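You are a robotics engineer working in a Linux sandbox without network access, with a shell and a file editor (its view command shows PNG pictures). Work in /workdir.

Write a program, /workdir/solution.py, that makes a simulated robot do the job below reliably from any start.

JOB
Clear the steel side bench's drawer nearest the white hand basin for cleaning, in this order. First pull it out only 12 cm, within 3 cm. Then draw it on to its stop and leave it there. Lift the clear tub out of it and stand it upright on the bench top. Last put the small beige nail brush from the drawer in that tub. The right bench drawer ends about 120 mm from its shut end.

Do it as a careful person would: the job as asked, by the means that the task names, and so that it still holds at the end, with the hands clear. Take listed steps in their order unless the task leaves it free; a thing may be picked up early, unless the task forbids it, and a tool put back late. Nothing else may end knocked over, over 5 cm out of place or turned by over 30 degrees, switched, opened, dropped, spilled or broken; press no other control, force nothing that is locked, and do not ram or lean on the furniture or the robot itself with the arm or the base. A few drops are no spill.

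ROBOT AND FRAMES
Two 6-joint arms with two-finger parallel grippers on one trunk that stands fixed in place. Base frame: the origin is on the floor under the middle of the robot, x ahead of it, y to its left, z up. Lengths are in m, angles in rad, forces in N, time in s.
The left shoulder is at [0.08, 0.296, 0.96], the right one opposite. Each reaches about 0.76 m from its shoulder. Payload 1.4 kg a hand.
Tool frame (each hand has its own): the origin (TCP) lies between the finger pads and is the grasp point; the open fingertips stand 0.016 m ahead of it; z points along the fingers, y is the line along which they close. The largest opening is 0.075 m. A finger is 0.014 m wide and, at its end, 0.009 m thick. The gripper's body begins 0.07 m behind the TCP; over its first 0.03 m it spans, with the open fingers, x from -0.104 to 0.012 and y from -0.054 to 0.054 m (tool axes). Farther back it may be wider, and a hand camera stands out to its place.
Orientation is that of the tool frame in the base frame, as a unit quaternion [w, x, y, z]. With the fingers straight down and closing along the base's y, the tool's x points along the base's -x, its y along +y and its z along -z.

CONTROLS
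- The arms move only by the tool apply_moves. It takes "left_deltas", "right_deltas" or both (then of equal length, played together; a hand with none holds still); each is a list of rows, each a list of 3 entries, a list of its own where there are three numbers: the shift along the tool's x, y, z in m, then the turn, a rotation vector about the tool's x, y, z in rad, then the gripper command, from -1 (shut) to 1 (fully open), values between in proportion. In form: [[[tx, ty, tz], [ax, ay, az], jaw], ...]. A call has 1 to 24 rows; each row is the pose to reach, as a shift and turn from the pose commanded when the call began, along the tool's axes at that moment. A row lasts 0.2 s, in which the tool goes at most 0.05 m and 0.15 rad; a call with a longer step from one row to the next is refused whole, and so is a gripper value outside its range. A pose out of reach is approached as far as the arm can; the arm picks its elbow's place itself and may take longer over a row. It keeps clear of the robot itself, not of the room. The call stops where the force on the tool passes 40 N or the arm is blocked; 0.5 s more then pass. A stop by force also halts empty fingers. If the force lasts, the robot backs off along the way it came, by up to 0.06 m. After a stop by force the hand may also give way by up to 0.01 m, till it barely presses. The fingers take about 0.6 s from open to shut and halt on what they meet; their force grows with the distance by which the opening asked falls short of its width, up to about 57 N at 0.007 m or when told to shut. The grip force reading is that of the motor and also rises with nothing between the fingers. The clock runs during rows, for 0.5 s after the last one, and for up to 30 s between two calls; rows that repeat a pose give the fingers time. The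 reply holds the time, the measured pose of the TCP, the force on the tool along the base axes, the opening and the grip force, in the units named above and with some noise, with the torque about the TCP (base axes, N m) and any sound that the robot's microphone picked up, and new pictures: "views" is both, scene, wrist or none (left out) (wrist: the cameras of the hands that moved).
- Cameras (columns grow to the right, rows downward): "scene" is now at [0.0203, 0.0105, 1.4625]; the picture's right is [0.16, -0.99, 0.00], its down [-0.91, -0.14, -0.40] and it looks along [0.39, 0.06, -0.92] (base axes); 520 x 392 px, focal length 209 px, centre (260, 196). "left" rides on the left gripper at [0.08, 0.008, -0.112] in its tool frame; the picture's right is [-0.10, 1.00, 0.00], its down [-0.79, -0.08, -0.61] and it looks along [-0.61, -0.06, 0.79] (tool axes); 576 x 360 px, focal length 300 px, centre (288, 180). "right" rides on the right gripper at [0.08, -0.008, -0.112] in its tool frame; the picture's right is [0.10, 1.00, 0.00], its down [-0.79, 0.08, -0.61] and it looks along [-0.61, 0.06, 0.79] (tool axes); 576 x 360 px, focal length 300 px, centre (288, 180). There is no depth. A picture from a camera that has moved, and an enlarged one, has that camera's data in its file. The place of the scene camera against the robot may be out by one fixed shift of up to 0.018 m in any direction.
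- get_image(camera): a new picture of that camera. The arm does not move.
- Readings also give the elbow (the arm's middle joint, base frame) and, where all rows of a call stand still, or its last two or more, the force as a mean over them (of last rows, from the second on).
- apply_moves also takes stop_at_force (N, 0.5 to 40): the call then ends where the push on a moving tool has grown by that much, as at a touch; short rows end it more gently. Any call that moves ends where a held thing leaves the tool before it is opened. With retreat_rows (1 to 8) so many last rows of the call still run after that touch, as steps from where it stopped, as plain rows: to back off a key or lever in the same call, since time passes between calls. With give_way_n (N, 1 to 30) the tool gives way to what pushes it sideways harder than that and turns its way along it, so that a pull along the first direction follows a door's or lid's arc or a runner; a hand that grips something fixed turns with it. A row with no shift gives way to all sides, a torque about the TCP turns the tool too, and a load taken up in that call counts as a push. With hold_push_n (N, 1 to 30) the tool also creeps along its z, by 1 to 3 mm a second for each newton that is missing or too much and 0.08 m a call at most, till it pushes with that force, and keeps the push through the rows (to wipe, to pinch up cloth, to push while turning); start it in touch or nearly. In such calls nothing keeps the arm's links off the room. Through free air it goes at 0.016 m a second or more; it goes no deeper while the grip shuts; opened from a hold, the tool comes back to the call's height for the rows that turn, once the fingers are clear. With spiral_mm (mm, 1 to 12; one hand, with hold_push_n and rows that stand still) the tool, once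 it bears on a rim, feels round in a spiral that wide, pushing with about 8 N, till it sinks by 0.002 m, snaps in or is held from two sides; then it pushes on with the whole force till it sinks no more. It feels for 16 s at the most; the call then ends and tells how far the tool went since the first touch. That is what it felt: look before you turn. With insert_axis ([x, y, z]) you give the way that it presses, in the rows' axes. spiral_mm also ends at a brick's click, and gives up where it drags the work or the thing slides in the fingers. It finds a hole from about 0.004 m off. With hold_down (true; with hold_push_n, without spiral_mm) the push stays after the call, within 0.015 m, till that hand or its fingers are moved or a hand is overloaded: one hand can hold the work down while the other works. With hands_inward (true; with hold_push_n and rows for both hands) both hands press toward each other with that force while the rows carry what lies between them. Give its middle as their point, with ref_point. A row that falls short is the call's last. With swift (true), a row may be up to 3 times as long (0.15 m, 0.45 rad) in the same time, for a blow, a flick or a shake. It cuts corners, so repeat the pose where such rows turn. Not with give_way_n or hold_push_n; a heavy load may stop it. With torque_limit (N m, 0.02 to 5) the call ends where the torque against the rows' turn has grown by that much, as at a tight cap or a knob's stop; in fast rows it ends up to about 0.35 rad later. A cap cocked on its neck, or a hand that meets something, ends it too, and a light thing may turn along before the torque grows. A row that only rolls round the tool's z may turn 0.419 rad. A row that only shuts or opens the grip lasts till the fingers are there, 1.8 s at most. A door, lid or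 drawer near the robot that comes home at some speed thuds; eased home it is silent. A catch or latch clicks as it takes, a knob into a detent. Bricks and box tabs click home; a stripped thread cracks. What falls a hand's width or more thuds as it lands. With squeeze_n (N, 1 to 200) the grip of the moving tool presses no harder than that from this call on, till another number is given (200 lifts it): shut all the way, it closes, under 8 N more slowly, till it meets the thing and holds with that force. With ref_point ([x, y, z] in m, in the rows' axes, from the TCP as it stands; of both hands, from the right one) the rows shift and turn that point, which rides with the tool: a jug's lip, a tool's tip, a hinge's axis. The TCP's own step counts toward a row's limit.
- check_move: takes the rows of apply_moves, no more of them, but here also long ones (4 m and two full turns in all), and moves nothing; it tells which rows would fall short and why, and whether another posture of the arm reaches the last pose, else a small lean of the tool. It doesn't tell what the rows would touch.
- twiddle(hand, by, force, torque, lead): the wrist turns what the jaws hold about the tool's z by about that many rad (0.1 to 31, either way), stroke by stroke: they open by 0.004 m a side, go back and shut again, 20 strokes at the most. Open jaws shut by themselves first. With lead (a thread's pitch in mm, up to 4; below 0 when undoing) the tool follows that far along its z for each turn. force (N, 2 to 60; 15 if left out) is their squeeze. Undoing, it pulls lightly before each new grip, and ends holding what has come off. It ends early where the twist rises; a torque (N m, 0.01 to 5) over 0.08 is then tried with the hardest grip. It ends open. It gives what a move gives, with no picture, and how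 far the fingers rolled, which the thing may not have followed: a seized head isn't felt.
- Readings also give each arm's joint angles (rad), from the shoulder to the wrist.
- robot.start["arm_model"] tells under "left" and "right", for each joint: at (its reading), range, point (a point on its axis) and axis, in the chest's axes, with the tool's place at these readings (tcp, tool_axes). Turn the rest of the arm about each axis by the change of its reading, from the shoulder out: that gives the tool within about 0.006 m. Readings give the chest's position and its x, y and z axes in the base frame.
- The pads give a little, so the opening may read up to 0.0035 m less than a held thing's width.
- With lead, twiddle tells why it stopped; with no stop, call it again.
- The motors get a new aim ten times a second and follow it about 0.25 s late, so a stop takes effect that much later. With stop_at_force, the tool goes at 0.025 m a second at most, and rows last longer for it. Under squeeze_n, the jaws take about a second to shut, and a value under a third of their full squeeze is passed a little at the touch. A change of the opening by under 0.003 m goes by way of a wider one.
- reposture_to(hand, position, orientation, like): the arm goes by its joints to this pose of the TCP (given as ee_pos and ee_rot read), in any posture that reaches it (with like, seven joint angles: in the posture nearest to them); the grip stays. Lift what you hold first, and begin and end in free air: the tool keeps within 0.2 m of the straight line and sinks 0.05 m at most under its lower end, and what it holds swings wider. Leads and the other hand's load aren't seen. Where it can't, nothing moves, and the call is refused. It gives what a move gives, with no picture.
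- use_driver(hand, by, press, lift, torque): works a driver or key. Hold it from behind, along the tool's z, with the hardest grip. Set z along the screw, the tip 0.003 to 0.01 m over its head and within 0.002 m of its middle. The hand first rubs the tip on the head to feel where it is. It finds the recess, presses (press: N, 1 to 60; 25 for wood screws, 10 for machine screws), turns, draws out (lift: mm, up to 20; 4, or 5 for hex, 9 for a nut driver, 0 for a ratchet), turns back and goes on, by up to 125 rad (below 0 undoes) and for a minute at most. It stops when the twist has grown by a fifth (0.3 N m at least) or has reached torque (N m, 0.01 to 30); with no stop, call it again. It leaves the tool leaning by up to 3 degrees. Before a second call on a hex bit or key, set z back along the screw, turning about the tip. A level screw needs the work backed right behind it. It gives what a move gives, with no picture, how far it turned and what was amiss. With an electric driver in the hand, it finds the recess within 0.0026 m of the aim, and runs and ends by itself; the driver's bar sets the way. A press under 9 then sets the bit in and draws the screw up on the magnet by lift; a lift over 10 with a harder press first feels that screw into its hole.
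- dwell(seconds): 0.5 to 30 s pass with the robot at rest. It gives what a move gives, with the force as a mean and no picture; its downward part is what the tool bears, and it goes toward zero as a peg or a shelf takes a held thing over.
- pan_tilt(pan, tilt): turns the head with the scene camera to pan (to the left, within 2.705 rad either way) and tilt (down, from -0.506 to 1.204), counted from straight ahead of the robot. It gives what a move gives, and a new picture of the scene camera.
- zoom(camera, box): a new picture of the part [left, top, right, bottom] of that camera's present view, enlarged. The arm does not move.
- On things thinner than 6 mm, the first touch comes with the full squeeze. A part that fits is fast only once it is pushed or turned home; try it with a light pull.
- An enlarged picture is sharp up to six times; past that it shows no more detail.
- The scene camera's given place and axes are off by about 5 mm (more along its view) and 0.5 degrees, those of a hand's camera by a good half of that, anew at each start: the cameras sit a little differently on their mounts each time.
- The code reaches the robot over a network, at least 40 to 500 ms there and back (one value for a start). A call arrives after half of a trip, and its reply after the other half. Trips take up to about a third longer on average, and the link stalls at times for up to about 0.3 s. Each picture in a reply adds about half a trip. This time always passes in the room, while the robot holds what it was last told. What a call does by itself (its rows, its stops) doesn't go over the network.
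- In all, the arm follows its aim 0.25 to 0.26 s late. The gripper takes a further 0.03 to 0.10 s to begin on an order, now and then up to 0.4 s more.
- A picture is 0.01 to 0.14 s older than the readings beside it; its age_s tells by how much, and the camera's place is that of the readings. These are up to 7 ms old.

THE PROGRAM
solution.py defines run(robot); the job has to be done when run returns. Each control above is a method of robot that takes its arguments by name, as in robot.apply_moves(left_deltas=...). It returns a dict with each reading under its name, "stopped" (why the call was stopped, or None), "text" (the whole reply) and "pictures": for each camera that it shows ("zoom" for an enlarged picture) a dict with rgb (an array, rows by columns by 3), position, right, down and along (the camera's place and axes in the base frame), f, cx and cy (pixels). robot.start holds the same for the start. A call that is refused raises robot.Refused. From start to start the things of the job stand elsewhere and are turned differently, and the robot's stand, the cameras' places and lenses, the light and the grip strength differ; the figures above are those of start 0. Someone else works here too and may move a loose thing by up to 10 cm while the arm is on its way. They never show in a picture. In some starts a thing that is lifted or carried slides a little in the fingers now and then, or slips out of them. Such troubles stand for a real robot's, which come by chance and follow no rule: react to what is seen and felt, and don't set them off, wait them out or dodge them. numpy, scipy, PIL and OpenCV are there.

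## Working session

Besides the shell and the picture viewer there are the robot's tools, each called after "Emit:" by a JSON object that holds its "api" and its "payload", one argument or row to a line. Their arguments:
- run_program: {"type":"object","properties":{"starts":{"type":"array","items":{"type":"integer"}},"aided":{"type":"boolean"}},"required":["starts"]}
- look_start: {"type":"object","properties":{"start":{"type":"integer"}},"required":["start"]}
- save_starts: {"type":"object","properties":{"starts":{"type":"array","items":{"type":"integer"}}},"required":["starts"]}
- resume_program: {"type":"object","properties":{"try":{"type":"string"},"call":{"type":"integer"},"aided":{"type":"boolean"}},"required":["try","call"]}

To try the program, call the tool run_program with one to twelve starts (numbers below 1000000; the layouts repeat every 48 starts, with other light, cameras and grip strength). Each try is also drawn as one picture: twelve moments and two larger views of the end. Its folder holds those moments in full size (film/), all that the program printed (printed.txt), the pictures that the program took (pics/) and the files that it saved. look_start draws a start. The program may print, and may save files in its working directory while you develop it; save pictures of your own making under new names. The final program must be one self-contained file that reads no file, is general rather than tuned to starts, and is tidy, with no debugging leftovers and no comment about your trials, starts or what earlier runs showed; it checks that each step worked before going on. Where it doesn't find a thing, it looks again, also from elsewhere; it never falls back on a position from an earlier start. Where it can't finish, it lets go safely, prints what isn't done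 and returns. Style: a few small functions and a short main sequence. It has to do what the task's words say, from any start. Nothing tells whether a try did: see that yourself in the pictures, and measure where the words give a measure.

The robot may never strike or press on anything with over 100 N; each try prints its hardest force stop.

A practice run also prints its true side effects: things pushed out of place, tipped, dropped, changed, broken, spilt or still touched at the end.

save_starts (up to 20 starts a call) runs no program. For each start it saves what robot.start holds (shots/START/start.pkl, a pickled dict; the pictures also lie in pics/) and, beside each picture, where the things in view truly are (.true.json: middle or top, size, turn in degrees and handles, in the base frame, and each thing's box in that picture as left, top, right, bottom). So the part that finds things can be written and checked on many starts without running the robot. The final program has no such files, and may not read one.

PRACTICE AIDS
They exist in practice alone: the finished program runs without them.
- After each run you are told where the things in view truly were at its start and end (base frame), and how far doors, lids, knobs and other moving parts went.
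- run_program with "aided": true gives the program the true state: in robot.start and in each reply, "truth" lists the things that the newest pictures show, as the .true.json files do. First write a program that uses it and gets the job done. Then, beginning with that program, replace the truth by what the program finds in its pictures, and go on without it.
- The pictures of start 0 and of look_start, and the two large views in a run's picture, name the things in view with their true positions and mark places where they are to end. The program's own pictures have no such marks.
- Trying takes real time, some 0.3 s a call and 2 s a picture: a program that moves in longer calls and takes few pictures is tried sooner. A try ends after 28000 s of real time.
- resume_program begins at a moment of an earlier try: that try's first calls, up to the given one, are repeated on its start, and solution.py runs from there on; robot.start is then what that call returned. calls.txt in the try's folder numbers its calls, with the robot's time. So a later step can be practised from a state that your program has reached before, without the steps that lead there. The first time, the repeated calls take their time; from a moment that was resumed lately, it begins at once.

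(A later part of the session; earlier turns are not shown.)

View /workdir/view/ends.png

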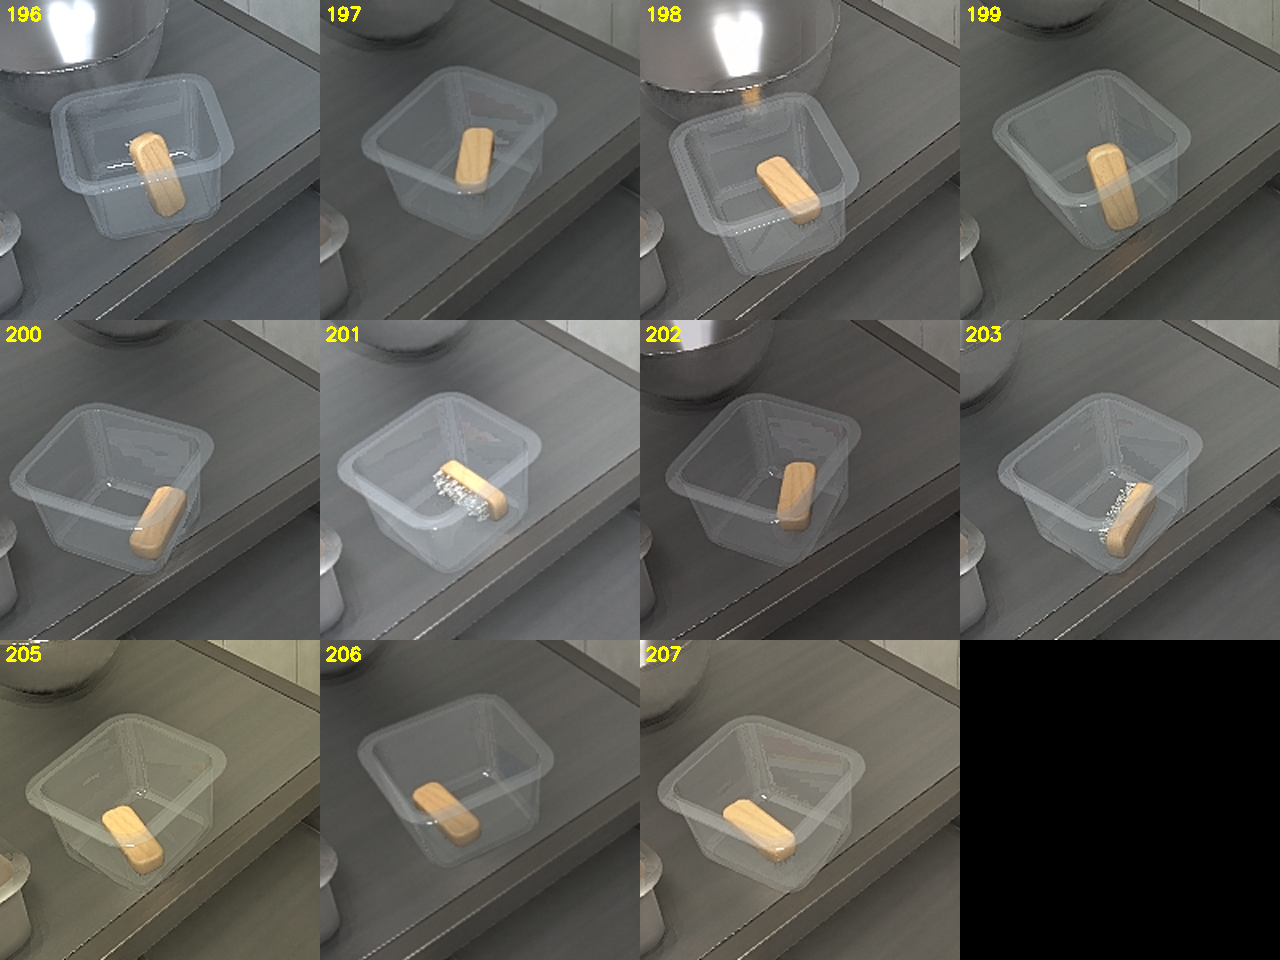

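Emit:
{"api": "run_program", "payload": {
  "starts": [208,209,210,211,212,213,214,215,216,217,218,219]
}}

```text
start 208: the program ran to its end; ended at 383 s after 125 calls; force stops 0; side effects: none; picture: runs/043_start208/film.png
truly, at the start (base frame, m): right bench drawer middle [0.822, 0.178, 0.714], slid to 0.0 (shut 0.0, open 0.36); steel pan middle [0.532, 0.457, 0.91], turned -45.0 degrees; middle bench drawer middle [0.535, 0.465, 0.714], slid to 0.0 (shut 0.0, open 0.36)
truly, at the end (base frame, m): right bench drawer middle [0.568, -0.077, 0.714], slid to 0.36 (shut 0.0, open 0.36); clear tub middle [0.642, 0.182, 0.91], turned 105.0 degrees; side bench top [0.58, 0.58, 0.86], turned -135.0 degrees; nail brush middle [0.641, 0.186, 0.881], turned -155.0 degrees; steel pan middle [0.532, 0.457, 0.91], turned -45.0 degrees; flour scoop middle [0.36, 0.626, 0.887], turned -43.0 degrees; tray of chicken breast middle [0.198, 0.787, 0.884], turned -47.0 degrees; middle bench drawer middle [0.535, 0.465, 0.714], slid to 0.0 (shut 0.0, open 0.36)
truly, parts that move: right bench drawer slides from 0 (shut) to 360 (open) mm: 0 at the start, 0 to 360 on the way, 360 at the end; middle bench drawer slides from 0 (shut) to 360 (open) mm: 0 at the start, 0 to 0 on the way, 0 at the end
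Done.

start 209: the program ran to its end; ended at 294 s after 98 calls; force stops 0; side effects: none; picture: runs/043_start209/film.png
truly, at the start (base frame, m): right bench drawer middle [0.787, 0.142, 0.714], slid to 0.0 (shut 0.0, open 0.36); steel pan middle [0.496, 0.422, 0.91], turned -45.0 degrees; middle bench drawer middle [0.5, 0.429, 0.714], slid to 0.0 (shut 0.0, open 0.36)
truly, at the end (base frame, m): right bench drawer middle [0.533, -0.112, 0.714], slid to 0.3599 (shut 0.0, open 0.36); clear tub middle [0.642, 0.146, 0.91], turned 149.0 degrees; side bench top [0.544, 0.544, 0.86], turned -135.0 degrees; nail brush middle [0.606, 0.138, 0.909], turned -152.0 degrees; steel pan middle [0.496, 0.422, 0.91], turned -45.0 degrees; flour scoop middle [0.325, 0.591, 0.887], turned -43.0 degrees; middle bench drawer middle [0.5, 0.429, 0.714], slid to 0.0 (shut 0.0, open 0.36); tray of chicken breast middle [0.162, 0.752, 0.884], turned -47.0 degrees
truly, parts that move: right bench drawer slides from 0 (shut) to 360 (open) mm: 0 at the start, 0 to 360 on the way, 359.9 at the end; middle bench drawer slides from 0 (shut) to 360 (open) mm: 0 at the start, 0 to 0 on the way, 0 at the end; double wall unit light button slides from 0 (shut) to 2 (open) mm: -0 at the start, -0 to -0 on the way, -0 at the end
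Done.

start 210: the program ran to its end; ended at 358 s after 123 calls; force stops 0; side effects: none; picture: runs/043_start210/film.png
truly, at the start (base frame, m): right bench drawer middle [0.787, 0.142, 0.714], slid to 0.0 (shut 0.0, open 0.36); steel pan middle [0.496, 0.422, 0.91], turned -45.0 degrees; middle bench drawer middle [0.5, 0.429, 0.714], slid to 0.0 (shut 0.0, open 0.36)
truly, at the end (base frame, m): right bench drawer middle [0.533, -0.112, 0.714], slid to 0.36 (shut 0.0, open 0.36); clear tub middle [0.655, 0.139, 0.91], turned -24.0 degrees; side bench top [0.544, 0.544, 0.86], turned -135.0 degrees; nail brush middle [0.613, 0.121, 0.91], turned -158.0 degrees; flour scoop middle [0.325, 0.591, 0.887], turned -43.0 degrees; steel pan middle [0.496, 0.422, 0.91], turned -45.0 degrees; middle bench drawer middle [0.5, 0.429, 0.714], slid to 0.0 (shut 0.0, open 0.36)
truly, parts that move: right bench drawer slides from 0 (shut) to 360 (open) mm: 0 at the start, 0 to 360 on the way, 360 at the end; middle bench drawer slides from 0 (shut) to 360 (open) mm: 0 at the start, 0 to 0 on the way, 0 at the end; double wall unit light button slides from 0 (shut) to 2 (open) mm: -0 at the start, -0 to -0 on the way, -0 at the end
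Done.

start 211: the program ran to its end; ended at 279 s after 101 calls; force stops 0; side effects: none; picture: runs/043_start211/film.png
truly, at the start (base frame, m): right bench drawer middle [0.858, 0.072, 0.714], slid to 0.0 (shut 0.0, open 0.36); steel pan middle [0.567, 0.351, 0.91], turned -45.0 degrees; flour scoop middle [0.395, 0.52, 0.887], turned -43.0 degrees; middle bench drawer middle [0.571, 0.359, 0.714], slid to 0.0 (shut 0.0, open 0.36); left bench drawer middle [0.284, 0.646, 0.714], slid to 0.0 (shut 0.0, open 0.36); tray of chicken breast middle [0.233, 0.681, 0.884], turned -47.0 degrees
truly, at the end (base frame, m): right bench drawer middle [0.603, -0.183, 0.714], slid to 0.36 (shut 0.0, open 0.36); clear tub middle [0.719, 0.058, 0.91], turned -172.0 degrees; side bench top [0.615, 0.474, 0.86], turned -135.0 degrees; nail brush middle [0.738, 0.056, 0.881], turned -153.0 degrees; flour scoop middle [0.395, 0.52, 0.887], turned -43.0 degrees; steel pan middle [0.567, 0.351, 0.91], turned -45.0 degrees; left bench drawer middle [0.284, 0.646, 0.714], slid to 0.0 (shut 0.0, open 0.36); middle bench drawer middle [0.571, 0.359, 0.714], slid to 0.0 (shut 0.0, open 0.36)
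truly, parts that move: right bench drawer slides from 0 (shut) to 360 (open) mm: 0 at the start, 0 to 360 on the way, 360 at the end; middle bench drawer slides from 0 (shut) to 360 (open) mm: 0 at the start, 0 to 0 on the way, 0 at the end; left bench drawer slides from 0 (shut) to 360 (open) mm: 0 at the start, 0 to 0 on the way, 0 at the end
Done.

start 212: the program ran to its end; ended at 294 s after 101 calls; force stops 0; side effects: none; picture: runs/043_start212/film.png
truly, at the start (base frame, m): right bench drawer middle [0.858, 0.142, 0.714], slid to 0.0 (shut 0.0, open 0.36); steel pan middle [0.567, 0.422, 0.91], turned -45.0 degrees; middle bench drawer middle [0.571, 0.429, 0.714], slid to 0.0 (shut 0.0, open 0.36)
truly, at the end (base frame, m): right bench drawer middle [0.603, -0.112, 0.714], slid to 0.36 (shut 0.0, open 0.36); clear tub middle [0.701, 0.139, 0.91], turned 132.0 degrees; side bench top [0.615, 0.544, 0.86], turned -135.0 degrees; nail brush middle [0.656, 0.134, 0.91], turned -57.0 degrees; flour scoop middle [0.395, 0.591, 0.887], turned -43.0 degrees; steel pan middle [0.567, 0.422, 0.91], turned -45.0 degrees; tray of chicken breast middle [0.233, 0.752, 0.884], turned -47.0 degrees; middle bench drawer middle [0.571, 0.429, 0.714], slid to 0.0 (shut 0.0, open 0.36)
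truly, parts that move: right bench drawer slides from 0 (shut) to 360 (open) mm: 0 at the start, 0 to 360 on the way, 360 at the end; middle bench drawer slides from 0 (shut) to 360 (open) mm: 0 at the start, 0 to 0 on the way, 0 at the end
Done.

start 213: the program ran to its end; ended at 282 s after 103 calls; force stops 0; side effects: none; picture: runs/043_start213/film.png
truly, at the start (base frame, m): right bench drawer middle [0.858, 0.072, 0.714], slid to 0.0 (shut 0.0, open 0.36); steel pan middle [0.567, 0.351, 0.91], turned -45.0 degrees; flour scoop middle [0.395, 0.52, 0.887], turned -43.0 degrees; middle bench drawer middle [0.571, 0.359, 0.714], slid to 0.0 (shut 0.0, open 0.36); left bench drawer middle [0.284, 0.646, 0.714], slid to 0.0 (shut 0.0, open 0.36); tray of chicken breast middle [0.233, 0.681, 0.884], turned -47.0 degrees
truly, at the end (base frame, m): right bench drawer middle [0.603, -0.183, 0.714], slid to 0.36 (shut 0.0, open 0.36); clear tub middle [0.705, 0.052, 0.91], turned -123.0 degrees; side bench top [0.615, 0.474, 0.86], turned -135.0 degrees; nail brush middle [0.69, 0.036, 0.909], turned 9.0 degrees; flour scoop middle [0.395, 0.52, 0.887], turned -43.0 degrees; steel pan middle [0.567, 0.351, 0.91], turned -45.0 degrees; left bench drawer middle [0.284, 0.646, 0.714], slid to 0.0 (shut 0.0, open 0.36); middle bench drawer middle [0.571, 0.359, 0.714], slid to 0.0 (shut 0.0, open 0.36)
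truly, parts that move: right bench drawer slides from 0 (shut) to 360 (open) mm: 0 at the start, 0 to 360 on the way, 360 at the end; middle bench drawer slides from 0 (shut) to 360 (open) mm: 0 at the start, 0 to 0 on the way, 0 at the end; left bench drawer slides from 0 (shut) to 360 (open) mm: 0 at the start, 0 to 0 on the way, 0 at the end; double wall unit light button slides from 0 (shut) to 2 (open) mm: -0 at the start, -0 to -0 on the way, -0 at the end
Done.

start 214: the program ran to its end; ended at 462 s after 144 calls; force stops 0; side effects: none; picture: runs/043_start214/film.png
truly, at the start (base frame, m): right bench drawer middle [0.787, 0.213, 0.714], slid to 0.0 (shut 0.0, open 0.36); steel pan middle [0.496, 0.492, 0.91], turned -45.0 degrees; middle bench drawer middle [0.5, 0.5, 0.714], slid to 0.0 (shut 0.0, open 0.36)
truly, at the end (base frame, m): right bench drawer middle [0.533, -0.042, 0.714], slid to 0.3599 (shut 0.0, open 0.36); clear tub middle [0.704, 0.288, 0.91], turned -2.0 degrees; side bench top [0.544, 0.615, 0.86], turned -135.0 degrees; nail brush middle [0.722, 0.265, 0.881], turned 179.0 degrees; steel pan middle [0.496, 0.492, 0.91], turned -45.0 degrees; flour scoop middle [0.325, 0.662, 0.887], turned -43.0 degrees; middle bench drawer middle [0.5, 0.5, 0.714], slid to 0.0 (shut 0.0, open 0.36)
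truly, parts that move: right bench drawer slides from 0 (shut) to 360 (open) mm: 0 at the start, 0 to 360 on the way, 359.9 at the end; middle bench drawer slides from 0 (shut) to 360 (open) mm: 0 at the start, 0 to 0 on the way, 0 at the end
Trouble while trying to put the brush in the tub: the left arm was stopped (stopped in row 13 (left hand): the held thing left the tool; the commanded pose is now the measured one)
Done.

start 215: the program ran to its end; ended at 362 s after 125 calls; force stops 0; side effects: none; picture: runs/043_start215/film.png
truly, at the start (base frame, m): right bench drawer middle [0.752, 0.178, 0.714], slid to 0.0 (shut 0.0, open 0.36); steel pan middle [0.461, 0.457, 0.91], turned -45.0 degrees; middle bench drawer middle [0.465, 0.465, 0.714], slid to 0.0 (shut 0.0, open 0.36)
truly, at the end (base frame, m): right bench drawer middle [0.497, -0.077, 0.714], slid to 0.36 (shut 0.0, open 0.36); clear tub middle [0.627, 0.176, 0.91], turned 65.0 degrees; side bench top [0.509, 0.58, 0.86], turned -135.0 degrees; nail brush middle [0.616, 0.158, 0.881], turned 9.0 degrees; steel pan middle [0.461, 0.457, 0.91], turned -45.0 degrees; flour scoop middle [0.289, 0.626, 0.887], turned -43.0 degrees; middle bench drawer middle [0.465, 0.465, 0.714], slid to 0.0 (shut 0.0, open 0.36)
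truly, parts that move: right bench drawer slides from 0 (shut) to 360 (open) mm: 0 at the start, 0 to 360 on the way, 360 at the end; middle bench drawer slides from 0 (shut) to 360 (open) mm: 0 at the start, 0 to 0 on the way, 0 at the end
Done.

start 216: the program ran to its end; ended at 268 s after 98 calls; force stops 0; side effects: none; picture: runs/043_start216/film.png
truly, at the start (base frame, m): right bench drawer middle [0.787, 0.142, 0.714], slid to 0.0 (shut 0.0, open 0.36); steel pan middle [0.496, 0.422, 0.91], turned -45.0 degrees; middle bench drawer middle [0.5, 0.429, 0.714], slid to 0.0 (shut 0.0, open 0.36)
truly, at the end (base frame, m): right bench drawer middle [0.533, -0.112, 0.714], slid to 0.36 (shut 0.0, open 0.36); clear tub middle [0.653, 0.121, 0.91], turned -172.0 degrees; side bench top [0.544, 0.544, 0.86], turned -135.0 degrees; nail brush middle [0.661, 0.137, 0.881], turned -166.0 degrees; steel pan middle [0.496, 0.422, 0.91], turned -45.0 degrees; flour scoop middle [0.325, 0.591, 0.887], turned -43.0 degrees; middle bench drawer middle [0.5, 0.429, 0.714], slid to 0.0 (shut 0.0, open 0.36); tray of chicken breast middle [0.162, 0.752, 0.884], turned -47.0 degrees
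truly, parts that move: right bench drawer slides from 0 (shut) to 360 (open) mm: 0 at the start, 0 to 360 on the way, 360 at the end; middle bench drawer slides from 0 (shut) to 360 (open) mm: 0 at the start, 0 to 0 on the way, 0 at the end
Done.

start 217: the program ran to its end; ended at 421 s after 142 calls; force stops 0; side effects: none; picture: runs/043_start217/film.png
truly, at the start (base frame, m): right bench drawer middle [0.787, 0.213, 0.714], slid to 0.0 (shut 0.0, open 0.36); steel pan middle [0.496, 0.492, 0.91], turned -45.0 degrees; middle bench drawer middle [0.5, 0.5, 0.714], slid to 0.0 (shut 0.0, open 0.36)
truly, at the end (base frame, m): right bench drawer middle [0.533, -0.042, 0.714], slid to 0.36 (shut 0.0, open 0.36); clear tub middle [0.654, 0.21, 0.91], turned -10.0 degrees; side bench top [0.544, 0.615, 0.86], turned -135.0 degrees; nail brush middle [0.659, 0.229, 0.882], turned 166.0 degrees; steel pan middle [0.496, 0.492, 0.91], turned -45.0 degrees; flour scoop middle [0.325, 0.662, 0.887], turned -43.0 degrees; middle bench drawer middle [0.5, 0.5, 0.714], slid to 0.0 (shut 0.0, open 0.36)
truly, parts that move: right bench drawer slides from 0 (shut) to 360 (open) mm: 0 at the start, 0 to 360 on the way, 360 at the end; middle bench drawer slides from 0 (shut) to 360 (open) mm: 0 at the start, 0 to 0 on the way, 0 at the end
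Trouble while trying to stand the tub on the bench top: the tub was moved
Done.

start 218: the program ran to its end; ended at 270 s after 102 calls; force stops 0; side effects: none; picture: runs/043_start218/film.png
truly, at the start (base frame, m): right bench drawer middle [0.787, 0.284, 0.714], slid to 0.0 (shut 0.0, open 0.36); steel pan middle [0.496, 0.563, 0.91], turned -45.0 degrees; middle bench drawer middle [0.5, 0.571, 0.714], slid to 0.0 (shut 0.0, open 0.36); flour scoop middle [0.325, 0.732, 0.887], turned -43.0 degrees
truly, at the end (base frame, m): right bench drawer middle [0.533, 0.029, 0.714], slid to 0.3598 (shut 0.0, open 0.36); clear tub middle [0.647, 0.278, 0.91], turned 66.0 degrees; nail brush middle [0.648, 0.25, 0.881], turned 4.0 degrees; steel pan middle [0.496, 0.563, 0.91], turned -45.0 degrees; flour scoop middle [0.325, 0.732, 0.887], turned -43.0 degrees; middle bench drawer middle [0.5, 0.571, 0.714], slid to 0.0 (shut 0.0, open 0.36)
truly, parts that move: right bench drawer slides from 0 (shut) to 360 (open) mm: 0 at the start, 0 to 360 on the way, 359.8 at the end; middle bench drawer slides from 0 (shut) to 360 (open) mm: 0 at the start, 0 to 0 on the way, 0 at the end
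Done.

start 219: the program ran to its end; ended at 290 s after 98 calls; force stops 0; side effects: none; picture: runs/043_start219/film.png
truly, at the start (base frame, m): right bench drawer middle [0.752, 0.178, 0.714], slid to 0.0 (shut 0.0, open 0.36); steel pan middle [0.461, 0.457, 0.91], turned -45.0 degrees; middle bench drawer middle [0.465, 0.465, 0.714], slid to 0.0 (shut 0.0, open 0.36)
truly, at the end (base frame, m): right bench drawer middle [0.497, -0.077, 0.714], slid to 0.36 (shut 0.0, open 0.36); clear tub middle [0.632, 0.18, 0.91], turned -17.0 degrees; side bench top [0.509, 0.58, 0.86], turned -135.0 degrees; nail brush middle [0.646, 0.169, 0.881], turned 161.0 degrees; steel pan middle [0.461, 0.457, 0.91], turned -45.0 degrees; flour scoop middle [0.289, 0.626, 0.887], turned -43.0 degrees; middle bench drawer middle [0.465, 0.465, 0.714], slid to 0.0 (shut 0.0, open 0.36)
truly, parts that move: right bench drawer slides from 0 (shut) to 360 (open) mm: 0 at the start, 0 to 360 on the way, 360 at the end; middle bench drawer slides from 0 (shut) to 360 (open) mm: 0 at the start, 0 to 0 on the way, 0 at the end
Done.
```

```bash
cd /workdir; python3 dev/first.py 043; python3 dev/ends.py 043; grep -n "def plan_release" -B28 -A30 src/e_plan.py
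```

```text
start208 first pull 118 mm (support 42)
start209 first pull 118 mm (support 42)
start210 first pull 122 mm (support 44)
start211 first pull 120 mm (support 50)
start212 first pull 120 mm (support 40)
start213 first pull 122 mm (support 51)
start214 first pull 120 mm (support 51)
start215 first pull 122 mm (support 48)
start216 first pull 120 mm (support 44)
start217 first pull 120 mm (support 53)
start218 first pull 118 mm (support 46)
start219 first pull 120 mm (support 37)
156-        return top @ Pose(stack(along, 0, 0), pointing(np.pi * (side > 0), tilt))
157-
158-    def tipped(u, v, yaw, angle):
159-        axes = about(UP, yaw) @ tub.axes @ about(ridge, angle)
160-        return Pose(stack(u, v, FLOOR) - axes @ heel, axes)
161-
162-    def cost(arm, side, tilt, along, *spot):
163-        held, down, balls = grasp(side, tilt, along), tipped(*spot, 0.7), hand_balls(FLANGE_OPENING)
164-        way = (tub + 0.045 * UP).line(down + 0.045 * UP, np.linspace(0.3, 1, 4)).points(np.r_[RIM, SHELL[len(RIM):]][::2])
165-        return (sum(way_cost(arm, pose @ held, hover(pose @ held), 3, balls, tub=None) for pose in (tub, down))
166-                + shortfall(arm.room.gap(way, tub=None).min((0, -1)), 0.025) + crowding(arm.room, tipped(*spot, LYING), brush)
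167-                + 3 * tilt ** 2 + 1000 * along ** 2 + 0.3 * spot[2] ** 2)
168-
169-    ranges = [(-1, 1), (-1, 1), (-0.04, 0.04), (-0.15, 0.15), (-0.28, -0.02), (-1.5, 1.5)]
170-    arm, values = safe(best_of(arms, cost, ranges, 3000), "right the tub")
171-    return arm, grasp(*values[:3]), FLANGE_OPENING, tipped(*values[3:], 0.7)
172-
173-
174-def brush_balls(held):
175-    """Balls that fill the brush, in the frame of the tool that holds it so."""
176-    return np.c_[held.inverse().points(BRUSH_CORE), np.full(len(BRUSH_CORE), 0.019)]
177-
178-
179-def over_rim(pose, load):
180-    """A pose in the tub's frame, raised until the load is well over the rim."""
181-    return pose + stack(0, 0, TUB_HEIGHT + 0.06 - pose.points(load[:, :3])[..., 2].min(-1))
182-
183-
184:def plan_release(arm, load, tub):
185-    """The plan, with a pose in the tub's frame, that holds the brush lowest over the tub's floor."""
186-    balls = np.r_[hand_balls(RELEASE_OPENING), load]
187-
188-    def pose(yaw, tilt, lean, x, y, z):
189-        axes = pointing(yaw, tilt, lean)
190-        return Pose(stack(x, y, z) - axes @ load[:, :3].mean(0), axes)
191-
192-    def cost(arm, *values):
193-        local = pose(*values)
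194-        brush = local.points(load[:, :3])
195-        return (way_cost(arm, tub @ local, tub @ over_rim(local, load), 6, balls, tub=tub)
196-                + shortfall(-beyond_flange(brush).max(-1) - FLANGE - 0.015, 0.025)
197-                + shortfall(brush[..., 2].min(-1) - 0.019, 0.012) + 25 * (values[5] - 0.03) + 0.3 * values[2] ** 2)
198-
199-    ranges = [(-np.pi, np.pi), (-0.3, 1.5), (-0.6, 0.6), (-0.04, 0.04), (-0.04, 0.04), (0.025, 0.13)]
200-    plan = best_of([arm], cost, ranges, 3000)
201-    return plan._replace(values=pose(*plan.values))
202-
203-
204-def plan_drag(arms, brush, shift):
205-    """The plan, with a pose in the brush's frame, that has the fingertips just over its far edge to drag it so far."""
206-    def touch(yaw, tilt, lean, beyond):
207-        place = (BRUSH_HEIGHT + 0.008) * UP - stack(beyond) * unit(shift @ brush.axes)
208-        return Pose(place, pointing(yaw, tilt, lean)).back(0.016)
209-
210-    def cost(arm, yaw, tilt, lean, beyond):
211-        over, balls = brush @ touch(yaw, tilt, lean, beyond), hand_balls(DRAG_OPENING)
212-        return (way_cost(arm, hover(over), over, 4, balls) + arm.cost(over + shift, balls)
213-                + 2 * (tilt ** 2 + lean ** 2) + 60 * (0.014 - beyond))
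214-
```

View /workdir/view/ends.png

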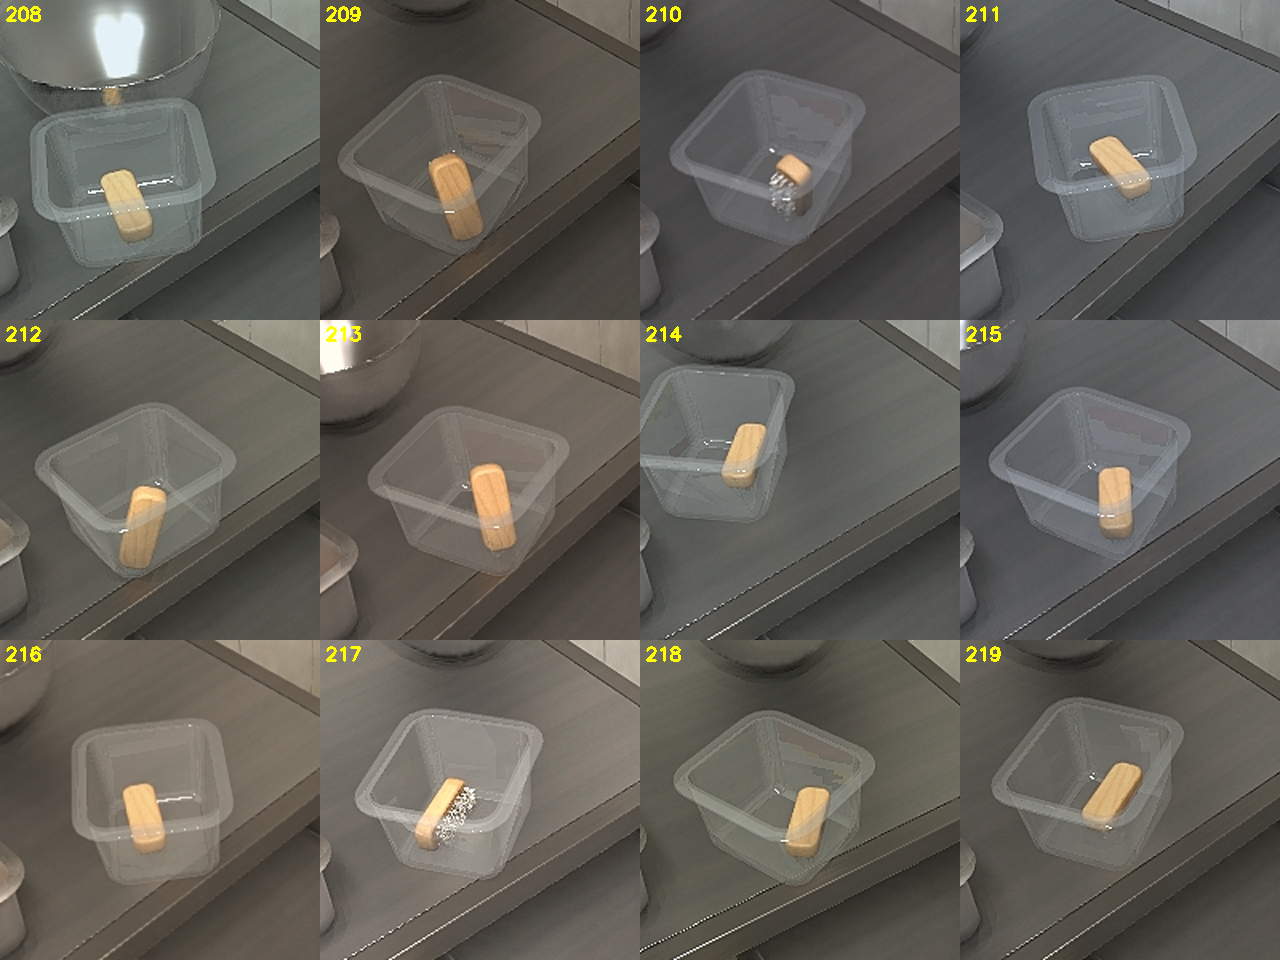

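Emit:
{"api": "run_program", "payload": {
  "starts": [220,221,222,223,224,225,226,227,228,229,230,231]
}}

```text
start 220: the program ran to its end; ended at 262 s after 99 calls; force stops 0; side effects: none; picture: runs/044_start220/film.png
truly, at the start (base frame, m): right bench drawer middle [0.787, 0.142, 0.714], slid to 0.0 (shut 0.0, open 0.36); steel pan middle [0.496, 0.422, 0.91], turned -45.0 degrees; middle bench drawer middle [0.5, 0.429, 0.714], slid to 0.0 (shut 0.0, open 0.36)
truly, at the end (base frame, m): right bench drawer middle [0.533, -0.112, 0.714], slid to 0.36 (shut 0.0, open 0.36); clear tub middle [0.647, 0.124, 0.91], turned 94.0 degrees; side bench top [0.544, 0.544, 0.86], turned -135.0 degrees; nail brush middle [0.651, 0.097, 0.881], turned 27.0 degrees; steel pan middle [0.496, 0.422, 0.91], turned -45.0 degrees; flour scoop middle [0.325, 0.591, 0.887], turned -43.0 degrees; middle bench drawer middle [0.5, 0.429, 0.714], slid to 0.0 (shut 0.0, open 0.36)
truly, parts that move: right bench drawer slides from 0 (shut) to 360 (open) mm: 0 at the start, 0 to 360 on the way, 360 at the end; middle bench drawer slides from 0 (shut) to 360 (open) mm: 0 at the start, 0 to 0 on the way, 0 at the end
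Done.

start 221: the program ran to its end; ended at 291 s after 101 calls; force stops 0; side effects: none; picture: runs/044_start221/film.png
truly, at the start (base frame, m): right bench drawer middle [0.787, 0.142, 0.714], slid to 0.0 (shut 0.0, open 0.36); steel pan middle [0.496, 0.422, 0.91], turned -45.0 degrees; middle bench drawer middle [0.5, 0.429, 0.714], slid to 0.0 (shut 0.0, open 0.36)
truly, at the end (base frame, m): right bench drawer middle [0.533, -0.112, 0.714], slid to 0.3599 (shut 0.0, open 0.36); clear tub middle [0.614, 0.122, 0.91], turned 108.0 degrees; side bench top [0.544, 0.544, 0.86], turned -135.0 degrees; nail brush middle [0.629, 0.108, 0.881], turned 17.0 degrees; steel pan middle [0.496, 0.422, 0.91], turned -45.0 degrees; flour scoop middle [0.325, 0.591, 0.887], turned -43.0 degrees; middle bench drawer middle [0.5, 0.429, 0.714], slid to 0.0 (shut 0.0, open 0.36)
truly, parts that move: right bench drawer slides from 0 (shut) to 360 (open) mm: 0 at the start, 0 to 360 on the way, 359.9 at the end; middle bench drawer slides from 0 (shut) to 360 (open) mm: 0 at the start, 0 to 0 on the way, 0 at the end
Done.

start 222: the program ran to its end; ended at 391 s after 136 calls; force stops 0; side effects: none; picture: runs/044_start222/film.png
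truly, at the start (base frame, m): right bench drawer middle [0.787, 0.213, 0.714], slid to 0.0 (shut 0.0, open 0.36); steel pan middle [0.496, 0.492, 0.91], turned -45.0 degrees; middle bench drawer middle [0.5, 0.5, 0.714], slid to 0.0 (shut 0.0, open 0.36)
truly, at the end (base frame, m): right bench drawer middle [0.533, -0.042, 0.714], slid to 0.36 (shut 0.0, open 0.36); clear tub middle [0.668, 0.263, 0.91], turned -131.0 degrees; side bench top [0.544, 0.615, 0.86], turned -135.0 degrees; nail brush middle [0.68, 0.275, 0.881], turned 45.0 degrees; steel pan middle [0.496, 0.492, 0.91], turned -45.0 degrees; flour scoop middle [0.325, 0.662, 0.887], turned -43.0 degrees; middle bench drawer middle [0.5, 0.5, 0.714], slid to 0.0 (shut 0.0, open 0.36)
truly, parts that move: right bench drawer slides from 0 (shut) to 360 (open) mm: 0 at the start, 0 to 360 on the way, 360 at the end; middle bench drawer slides from 0 (shut) to 360 (open) mm: 0 at the start, 0 to 0 on the way, 0 at the end
Trouble while trying to put the brush in the tub: the left arm was stopped (stopped in row 8 (left hand): the held thing left the tool; the commanded pose is now the measured one)
Trouble while trying to put the brush in the tub: the left arm was stopped (stopped in row 15 (left hand): the held thing left the tool; the commanded pose is now the measured one)
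Done.

start 223: the program ran to its end; ended at 465 s after 143 calls; force stops 1, the hardest at 44 N; side effects: none; picture: runs/044_start223/film.png
truly, at the start (base frame, m): right bench drawer middle [0.787, 0.142, 0.714], slid to 0.0 (shut 0.0, open 0.36); steel pan middle [0.496, 0.422, 0.91], turned -45.0 degrees; middle bench drawer middle [0.5, 0.429, 0.714], slid to 0.0 (shut 0.0, open 0.36)
truly, at the end (base frame, m): right bench drawer middle [0.533, -0.112, 0.714], slid to 0.3599 (shut 0.0, open 0.36); clear tub middle [0.643, 0.143, 0.91], turned -79.0 degrees; side bench top [0.544, 0.544, 0.86], turned -135.0 degrees; nail brush middle [0.622, 0.129, 0.909], turned -144.0 degrees; flour scoop middle [0.325, 0.591, 0.887], turned -43.0 degrees; steel pan middle [0.496, 0.422, 0.91], turned -45.0 degrees; middle bench drawer middle [0.5, 0.429, 0.714], slid to 0.0 (shut 0.0, open 0.36)
truly, parts that move: right bench drawer slides from 0 (shut) to 360 (open) mm: 0 at the start, 0 to 360 on the way, 359.9 at the end; middle bench drawer slides from 0 (shut) to 360 (open) mm: 0 at the start, 0 to 0 on the way, 0 at the end; double wall unit light button slides from 0 (shut) to 2 (open) mm: -0 at the start, -0 to -0 on the way, -0 at the end
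Trouble while trying to stand the tub on the bench top: the right arm was stopped (stopped in row 4 (right hand): the force on the tool passed its limit at 44 N (the readings are from after the stop); the commanded pose is now the measured one)
Done.

start 224: the program ran to its end; ended at 428 s after 140 calls; force stops 0; side effects: none; picture: runs/044_start224/film.png
truly, at the start (base frame, m): right bench drawer middle [0.787, 0.213, 0.714], slid to 0.0 (shut 0.0, open 0.36); steel pan middle [0.496, 0.492, 0.91], turned -45.0 degrees; middle bench drawer middle [0.5, 0.5, 0.714], slid to 0.0 (shut 0.0, open 0.36)
truly, at the end (base frame, m): right bench drawer middle [0.533, -0.042, 0.714], slid to 0.3599 (shut 0.0, open 0.36); clear tub middle [0.642, 0.213, 0.91], turned 111.0 degrees; side bench top [0.544, 0.615, 0.86], turned -135.0 degrees; nail brush middle [0.648, 0.184, 0.881], turned -162.0 degrees; steel pan middle [0.496, 0.492, 0.91], turned -45.0 degrees; flour scoop middle [0.325, 0.662, 0.887], turned -43.0 degrees; middle bench drawer middle [0.5, 0.5, 0.714], slid to 0.0 (shut 0.0, open 0.36)
truly, parts that move: right bench drawer slides from 0 (shut) to 360 (open) mm: 0 at the start, 0 to 360 on the way, 359.9 at the end; middle bench drawer slides from 0 (shut) to 360 (open) mm: 0 at the start, 0 to 0 on the way, 0 at the end
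Trouble while trying to put the brush in the tub: the left arm was stopped (stopped in row 14 (left hand): the held thing left the tool; the commanded pose is now the measured one)
Trouble while trying to put the brush in the tub: the fingers missed the brush
Done.

start 225: the program ran to its end; ended at 326 s after 102 calls; force stops 0; side effects: none; picture: runs/044_start225/film.png
truly, at the start (base frame, m): right bench drawer middle [0.787, 0.142, 0.714], slid to 0.0 (shut 0.0, open 0.36); side bench top [0.544, 0.544, 0.86], turned -135.0 degrees; steel pan middle [0.496, 0.422, 0.91], turned -45.0 degrees; middle bench drawer middle [0.5, 0.429, 0.714], slid to 0.0 (shut 0.0, open 0.36)
truly, at the end (base frame, m): right bench drawer middle [0.533, -0.112, 0.714], slid to 0.36 (shut 0.0, open 0.36); clear tub middle [0.677, 0.136, 0.91], turned -54.0 degrees; side bench top [0.544, 0.544, 0.86], turned -135.0 degrees; nail brush middle [0.676, 0.14, 0.881], turned -164.0 degrees; steel pan middle [0.496, 0.422, 0.91], turned -45.0 degrees; flour scoop middle [0.325, 0.591, 0.887], turned -43.0 degrees; middle bench drawer middle [0.5, 0.429, 0.714], slid to 0.0 (shut 0.0, open 0.36); tray of chicken breast middle [0.162, 0.752, 0.884], turned -47.0 degrees
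truly, parts that move: right bench drawer slides from 0 (shut) to 360 (open) mm: 0 at the start, 0 to 360 on the way, 360 at the end; middle bench drawer slides from 0 (shut) to 360 (open) mm: 0 at the start, 0 to 0 on the way, 0 at the end; double wall unit light button slides from 0 (shut) to 2 (open) mm: -0 at the start, -0 to -0 on the way, -0 at the end
Done.

start 226: the program ran to its end; ended at 272 s after 102 calls; force stops 0; side effects: none; picture: runs/044_start226/film.png
truly, at the start (base frame, m): right bench drawer middle [0.787, 0.142, 0.714], slid to 0.0 (shut 0.0, open 0.36); steel pan middle [0.496, 0.422, 0.91], turned -45.0 degrees; middle bench drawer middle [0.5, 0.429, 0.714], slid to 0.0 (shut 0.0, open 0.36)
truly, at the end (base frame, m): right bench drawer middle [0.533, -0.112, 0.714], slid to 0.36 (shut 0.0, open 0.36); clear tub middle [0.67, 0.158, 0.91], turned 73.0 degrees; side bench top [0.544, 0.544, 0.86], turned -135.0 degrees; nail brush middle [0.671, 0.166, 0.881], turned -140.0 degrees; steel pan middle [0.496, 0.422, 0.91], turned -45.0 degrees; flour scoop middle [0.325, 0.591, 0.887], turned -43.0 degrees; middle bench drawer middle [0.5, 0.429, 0.714], slid to 0.0 (shut 0.0, open 0.36); tray of chicken breast middle [0.162, 0.752, 0.884], turned -47.0 degrees
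truly, parts that move: right bench drawer slides from 0 (shut) to 360 (open) mm: 0 at the start, 0 to 360 on the way, 360 at the end; middle bench drawer slides from 0 (shut) to 360 (open) mm: 0 at the start, 0 to 0 on the way, 0 at the end; double wall unit light button slides from 0 (shut) to 2 (open) mm: -0 at the start, -0 to -0 on the way, -0 at the end
Done.

start 227: the program ran to its end; ended at 358 s after 123 calls; force stops 0; side effects: none; picture: runs/044_start227/film.png
truly, at the start (base frame, m): right bench drawer middle [0.787, 0.213, 0.714], slid to 0.0 (shut 0.0, open 0.36); steel pan middle [0.496, 0.492, 0.91], turned -45.0 degrees; middle bench drawer middle [0.5, 0.5, 0.714], slid to 0.0 (shut 0.0, open 0.36)
truly, at the end (base frame, m): right bench drawer middle [0.533, -0.042, 0.714], slid to 0.3599 (shut 0.0, open 0.36); clear tub middle [0.645, 0.206, 0.91], turned 109.0 degrees; side bench top [0.544, 0.615, 0.86], turned -135.0 degrees; nail brush middle [0.664, 0.179, 0.881], turned -167.0 degrees; steel pan middle [0.496, 0.492, 0.91], turned -45.0 degrees; flour scoop middle [0.325, 0.662, 0.887], turned -43.0 degrees; middle bench drawer middle [0.5, 0.5, 0.714], slid to 0.0 (shut 0.0, open 0.36)
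truly, parts that move: right bench drawer slides from 0 (shut) to 360 (open) mm: 0 at the start, 0 to 360 on the way, 359.9 at the end; middle bench drawer slides from 0 (shut) to 360 (open) mm: 0 at the start, 0 to 0 on the way, 0 at the end
Trouble while trying to stand the tub on the bench top: the left arm was stopped (stopped in row 10 (left hand): the held thing left the tool; the commanded pose is now the measured one)
Done.

start 228: the program ran to its end; ended at 273 s after 99 calls; force stops 0; side effects: none; picture: runs/044_start228/film.png
truly, at the start (base frame, m): right bench drawer middle [0.787, 0.284, 0.714], slid to 0.0 (shut 0.0, open 0.36); steel pan middle [0.496, 0.563, 0.91], turned -45.0 degrees; middle bench drawer middle [0.5, 0.571, 0.714], slid to 0.0 (shut 0.0, open 0.36); flour scoop middle [0.325, 0.732, 0.887], turned -43.0 degrees
truly, at the end (base frame, m): right bench drawer middle [0.533, 0.029, 0.714], slid to 0.36 (shut 0.0, open 0.36); clear tub middle [0.672, 0.268, 0.91], turned -23.0 degrees; nail brush middle [0.685, 0.284, 0.881], turned -174.0 degrees; steel pan middle [0.496, 0.563, 0.91], turned -45.0 degrees; flour scoop middle [0.325, 0.732, 0.887], turned -43.0 degrees; middle bench drawer middle [0.5, 0.571, 0.714], slid to 0.0 (shut 0.0, open 0.36)
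truly, parts that move: right bench drawer slides from 0 (shut) to 360 (open) mm: 0 at the start, 0 to 360 on the way, 360 at the end; middle bench drawer slides from 0 (shut) to 360 (open) mm: 0 at the start, 0 to 0 on the way, 0 at the end
Done.

start 229: the program ran to its end; ended at 393 s after 131 calls; force stops 0; side effects: none; picture: runs/044_start229/film.png
truly, at the start (base frame, m): right bench drawer middle [0.822, 0.178, 0.714], slid to 0.0 (shut 0.0, open 0.36); steel pan middle [0.532, 0.457, 0.91], turned -45.0 degrees; middle bench drawer middle [0.535, 0.465, 0.714], slid to 0.0 (shut 0.0, open 0.36)
truly, at the end (base frame, m): right bench drawer middle [0.568, -0.077, 0.714], slid to 0.3596 (shut 0.0, open 0.36); clear tub middle [0.698, 0.168, 0.91], turned 25.0 degrees; side bench top [0.58, 0.58, 0.86], turned -135.0 degrees; nail brush middle [0.674, 0.155, 0.882], turned 104.0 degrees; steel pan middle [0.532, 0.457, 0.91], turned -45.0 degrees; flour scoop middle [0.36, 0.626, 0.887], turned -43.0 degrees; middle bench drawer middle [0.535, 0.465, 0.714], slid to 0.0 (shut 0.0, open 0.36)
truly, parts that move: right bench drawer slides from 0 (shut) to 360 (open) mm: 0 at the start, 0 to 360 on the way, 359.6 at the end; middle bench drawer slides from 0 (shut) to 360 (open) mm: 0 at the start, 0 to 0 on the way, 0 at the end
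Done.

start 230: the program ran to its end; ended at 349 s after 120 calls; force stops 0; side effects: none; picture: runs/044_start230/film.png
truly, at the start (base frame, m): right bench drawer middle [0.787, 0.142, 0.714], slid to 0.0 (shut 0.0, open 0.36); steel pan middle [0.496, 0.422, 0.91], turned -45.0 degrees; middle bench drawer middle [0.5, 0.429, 0.714], slid to 0.0 (shut 0.0, open 0.36)
truly, at the end (base frame, m): right bench drawer middle [0.534, -0.111, 0.714], slid to 0.3576 (shut 0.0, open 0.36); clear tub middle [0.602, 0.139, 0.91], turned 179.0 degrees; side bench top [0.544, 0.544, 0.86], turned -135.0 degrees; nail brush middle [0.57, 0.141, 0.909], turned -145.0 degrees; steel pan middle [0.496, 0.422, 0.91], turned -45.0 degrees; flour scoop middle [0.325, 0.591, 0.887], turned -43.0 degrees; tray of chicken breast middle [0.162, 0.752, 0.884], turned -47.0 degrees; middle bench drawer middle [0.5, 0.429, 0.714], slid to 0.0 (shut 0.0, open 0.36)
truly, parts that move: right bench drawer slides from 0 (shut) to 360 (open) mm: 0 at the start, 0 to 360 on the way, 357.6 at the end; middle bench drawer slides from 0 (shut) to 360 (open) mm: 0 at the start, 0 to 0 on the way, 0 at the end; double wall unit light button slides from 0 (shut) to 2 (open) mm: -0 at the start, -0 to -0 on the way, -0 at the end
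Trouble while trying to put the brush in the tub: the right arm was stopped (stopped in row 10 (right hand): the held thing left the tool; the commanded pose is now the measured one)
Done.

start 231: the program ran to its end; ended at 391 s after 145 calls; force stops 0; side effects: none; picture: runs/044_start231/film.png
truly, at the start (base frame, m): right bench drawer middle [0.822, 0.178, 0.714], slid to 0.0 (shut 0.0, open 0.36); steel pan middle [0.532, 0.457, 0.91], turned -45.0 degrees; middle bench drawer middle [0.535, 0.465, 0.714], slid to 0.0 (shut 0.0, open 0.36)
truly, at the end (base frame, m): right bench drawer middle [0.568, -0.077, 0.714], slid to 0.3595 (shut 0.0, open 0.36); clear tub middle [0.682, 0.165, 0.91], turned 51.0 degrees; side bench top [0.58, 0.58, 0.86], turned -135.0 degrees; nail brush middle [0.688, 0.177, 0.881], turned -162.0 degrees; steel pan middle [0.532, 0.457, 0.91], turned -45.0 degrees; flour scoop middle [0.36, 0.626, 0.887], turned -43.0 degrees; middle bench drawer middle [0.535, 0.465, 0.714], slid to 0.0 (shut 0.0, open 0.36)
truly, parts that move: right bench drawer slides from 0 (shut) to 360 (open) mm: 0 at the start, 0 to 360 on the way, 359.5 at the end; middle bench drawer slides from 0 (shut) to 360 (open) mm: 0 at the start, 0 to 0 on the way, 0 at the end
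Done.
```

```bash
cd /workdir; python3 dev/first.py 044; python3 dev/ends.py 044; sed -n 40,100p runs/044_start223/calls.txt | tr '\n' ';'; ls runs/044_start223/film; sed -n 76,152p src/e_plan.py
```

```text
start220 first pull 120 mm (support 39)
start221 first pull 124 mm (support 44)
start222 first pull 118 mm (support 47)
start223 first pull 120 mm (support 44)
start224 first pull 120 mm (support 46)
start225 first pull 118 mm (support 45)
start226 first pull 118 mm (support 46)
start227 first pull 118 mm (support 48)
start228 first pull 118 mm (support 41)
start229 first pull 120 mm (support 45)
start230 first pull 120 mm (support 46)
start231 first pull 122 mm (support 38)
40 88.0 s reposture_to;41 88.1 s zoom;42 88.7 s zoom;43 90.5 s zoom;44 92.8 s zoom;45 94.9 s zoom;46 99.6 s zoom;47 134.2 s apply_moves;48 134.3 s get_image;49 165.4 s apply_moves;50 165.5 s get_image;51 171.5 s apply_moves;52 171.7 s get_image;53 173.6 s zoom;54 176.6 s apply_moves;55 179.8 s apply_moves;56 181.0 s apply_moves;57 181.9 s apply_moves;58 183.5 s apply_moves;59 186.7 s apply_moves;60 193.5 s apply_moves;61 194.3 s reposture_to;62 194.5 s zoom;63 196.2 s zoom;64 198.4 s zoom;65 200.4 s zoom;66 205.4 s zoom;67 239.9 s apply_moves;68 240.1 s get_image;69 246.2 s apply_moves;70 246.4 s get_image;71 248.2 s zoom;72 250.5 s apply_moves;73 253.7 s apply_moves;74 254.8 s apply_moves;75 256.6 s apply_moves;76 258.4 s apply_moves;77 260.7 s apply_moves;78 261.5 s apply_moves;79 263.8 s apply_moves;80 266.4 s apply_moves;81 267.2 s apply_moves;82 269.0 s apply_moves;83 272.3 s apply_moves;84 278.8 s apply_moves;85 279.6 s reposture_to;86 279.7 s zoom;87 281.2 s zoom;88 283.2 s zoom;89 285.2 s zoom;90 289.5 s zoom;91 307.4 s apply_moves;92 307.5 s get_image;93 314.0 s apply_moves;94 314.1 s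 get_image;95 315.9 s zoom;96 318.4 s apply_moves;97 321.6 s apply_moves;98 322.6 s apply_moves;99 324.5 s apply_moves;100 326.3 s apply_moves;00_0s.png
01_21s.png
02_40s.png
03_60s.png
04_78s.png
05_100s.png
06_177s.png
07_240s.png
08_283s.png
09_342s.png
10_415s.png
11_465s.png
    """A pinch on or beside the middle of a wall, in the tub's frame: four headings, each with a left and a right wall."""
    quarter, side = np.floor(wall) % 4, np.where(wall < 4, 1, -1)
    across = np.where(quarter % 2, TUB[0], TUB[1]) - FLANGE / 2
    along = aside + depth * (np.tan(tilt) - 1 / np.tan(tilt + 0.585)) / 2
    return Pose(axes=about(UP, quarter * np.pi / 2)) @ Pose(stack(along, side * across, TUB_HEIGHT - depth), pointing(0.0, tilt))


def tub_way(tub, held, goal, tip):
    """The tub's poses on its way: clear of the bench top's edge, up, over its goal, and down on one edge of its foot."""
    reach = tub.points(RIM)[..., 1]
    shift = np.maximum(FACE - TRAVEL + 0.035 - reach.min(-1), 0) - np.maximum(reach.max(-1) - EDGE + 0.025, 0)
    free = tub + stack(0, shift * (tub.place[..., 2] < WALL), 0.014)
    down = goal @ Pose(stack(0, 0, 0.06 * np.abs(np.sin(tip))), turn(-stack(tip) * held.axes[..., 1]))
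    lift = np.where(goal.place[..., 2] < WALL, 0.02, 0.045)
    return free, free + stack(0, 0, goal.place[..., 2] + lift - free.place[..., 2]), down + stack(0, 0, lift), down


def carry_cost(arm, tub, grip, goal, tip):
    """The cost of taking the tub with this grip, carrying it to a goal and letting it go there."""
    held, opened, shut = wall_grasp(*grip), hand_balls(TUB_OPENING), hand_balls(FLANGE)
    free, high, over, down = tub_way(tub, held, goal, tip)
    rims = high.line(over, np.linspace(0.4, 1, 3)).points(RIM)
    rims[-1], rims[..., 2] = goal.points(RIM), goal.place[..., 2:] + TUB_HEIGHT
    return (way_cost(arm, hover(tub @ held), tub @ held, 3, opened, tub=tub)
            + np.maximum(arm.cost(free @ held, shut, tub=None), way_cost(arm, high @ held, over @ held, 4, shut, tub=None))
            + way_cost(arm, down @ held, hover(down @ held), 3, opened, tub=goal)
            + shortfall(arm.room.gap(rims, tub=None).min((0, -1)), 0.045) + 40 * (0.035 - grip[2]) + 5 * tip ** 2)


def crowding(room, tub, brush):
    """The cost of standing the tub so near the drawer's walls and the brush."""
    spare = beyond_flange(tub.inverse().points(brush.points(BRUSH_CORE))).min(-1) if brush else 1.0
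    return shortfall(spare, 0.025) + shortfall(room.gap(tub.points(RIM), tub=None).min(-1), 0.025)


def plan_tub(arms, tub, brush):
    """The arm, its grasp and the tub's way: to the bench top or, where that is too far, first along the drawer."""
    grips = [(0, 7.999), (0, 1.1), (0.014, 0.035)]
    on_top = [(-0.25, 0.03), (0.07, 0.25), (-1.2, 1.2), (-0.3, 0.45)]
    in_drawer = [(-0.09, 0.09), (-0.22, -0.07), (-1, 1)]

    def goal(arm, wall, u, v, heading):
        return standing(u, v, TOP, arm.bearing(stack(u, v, TOP)) + heading - np.floor(wall) * np.pi / 2)

    def direct(arm, start, *values):
        grip, (u, v, heading, tip) = values[:3], values[3:]
        nearest = np.min([other.distance(stack(u, v, TOP)) for other in arms], 0)
        return (carry_cost(arm, start, grip, goal(arm, grip[0], u, v, heading), tip)
                + shortfall(v - 0.06, 0.065) + 4 * (nearest - 0.6))

    def spot(arm, u, v, heading):
        return standing(u, v, FLOOR, arm.bearing(stack(u, v, FLOOR)) + heading)

    def later(arm, u, v, heading, side, *values):
        stage = spot(arm, u, v, heading)
        return direct(arm, stage, 4.0 * (side > 0), *values) + crowding(arm.room, stage, brush)

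    def staged(arm, u, v, heading, quarter, *grip):
        stage = spot(second.arm, u, v, heading + np.floor(quarter) * np.pi / 2)
        now = carry_cost(arm, tub, grip, stage, 0 * u) + 10 * np.abs(grip[3])
        return np.hypot(now, later(second.arm, u, v, heading, *second.values[3:]))

    best = best_of(arms, lambda arm, *values: direct(arm, tub, *values), grips + on_top, 3000)
    if best.cost > 2 and tub.place[2] < WALL:
        second = best_of(arms, later, in_drawer + [(-1, 1)] + grips[1:] + on_top, 3000)
        first = best_of(arms, staged, in_drawer + [(0, 3.999)] + grips + [(-0.03, 0.01)], 4000)
        if first.cost + 0.7 < best.cost:
            arm, (u, v, heading, quarter, *grip) = safe(first, "move the tub")
            return arm, wall_grasp(*grip), TUB_OPENING, spot(second.arm, u, v, heading + np.floor(quarter) * np.pi / 2), 0.0
    arm, values = safe(best, "move the tub")
    return arm, wall_grasp(*values[:3]), TUB_OPENING, goal(arm, values[0], *values[3:6]), values[6]


def plan_righting(arms, tub, brush):
    """The arm, its pinch on the top of the fallen tub's flange, and a pose from which the tub sinks onto its foot."""
    upward = unit(tub.axes[2] * [1, 1, 0])
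    ridge, heel = np.cross(UP, upward), -upward * (SHELL[len(RIM):] @ upward).max()
```

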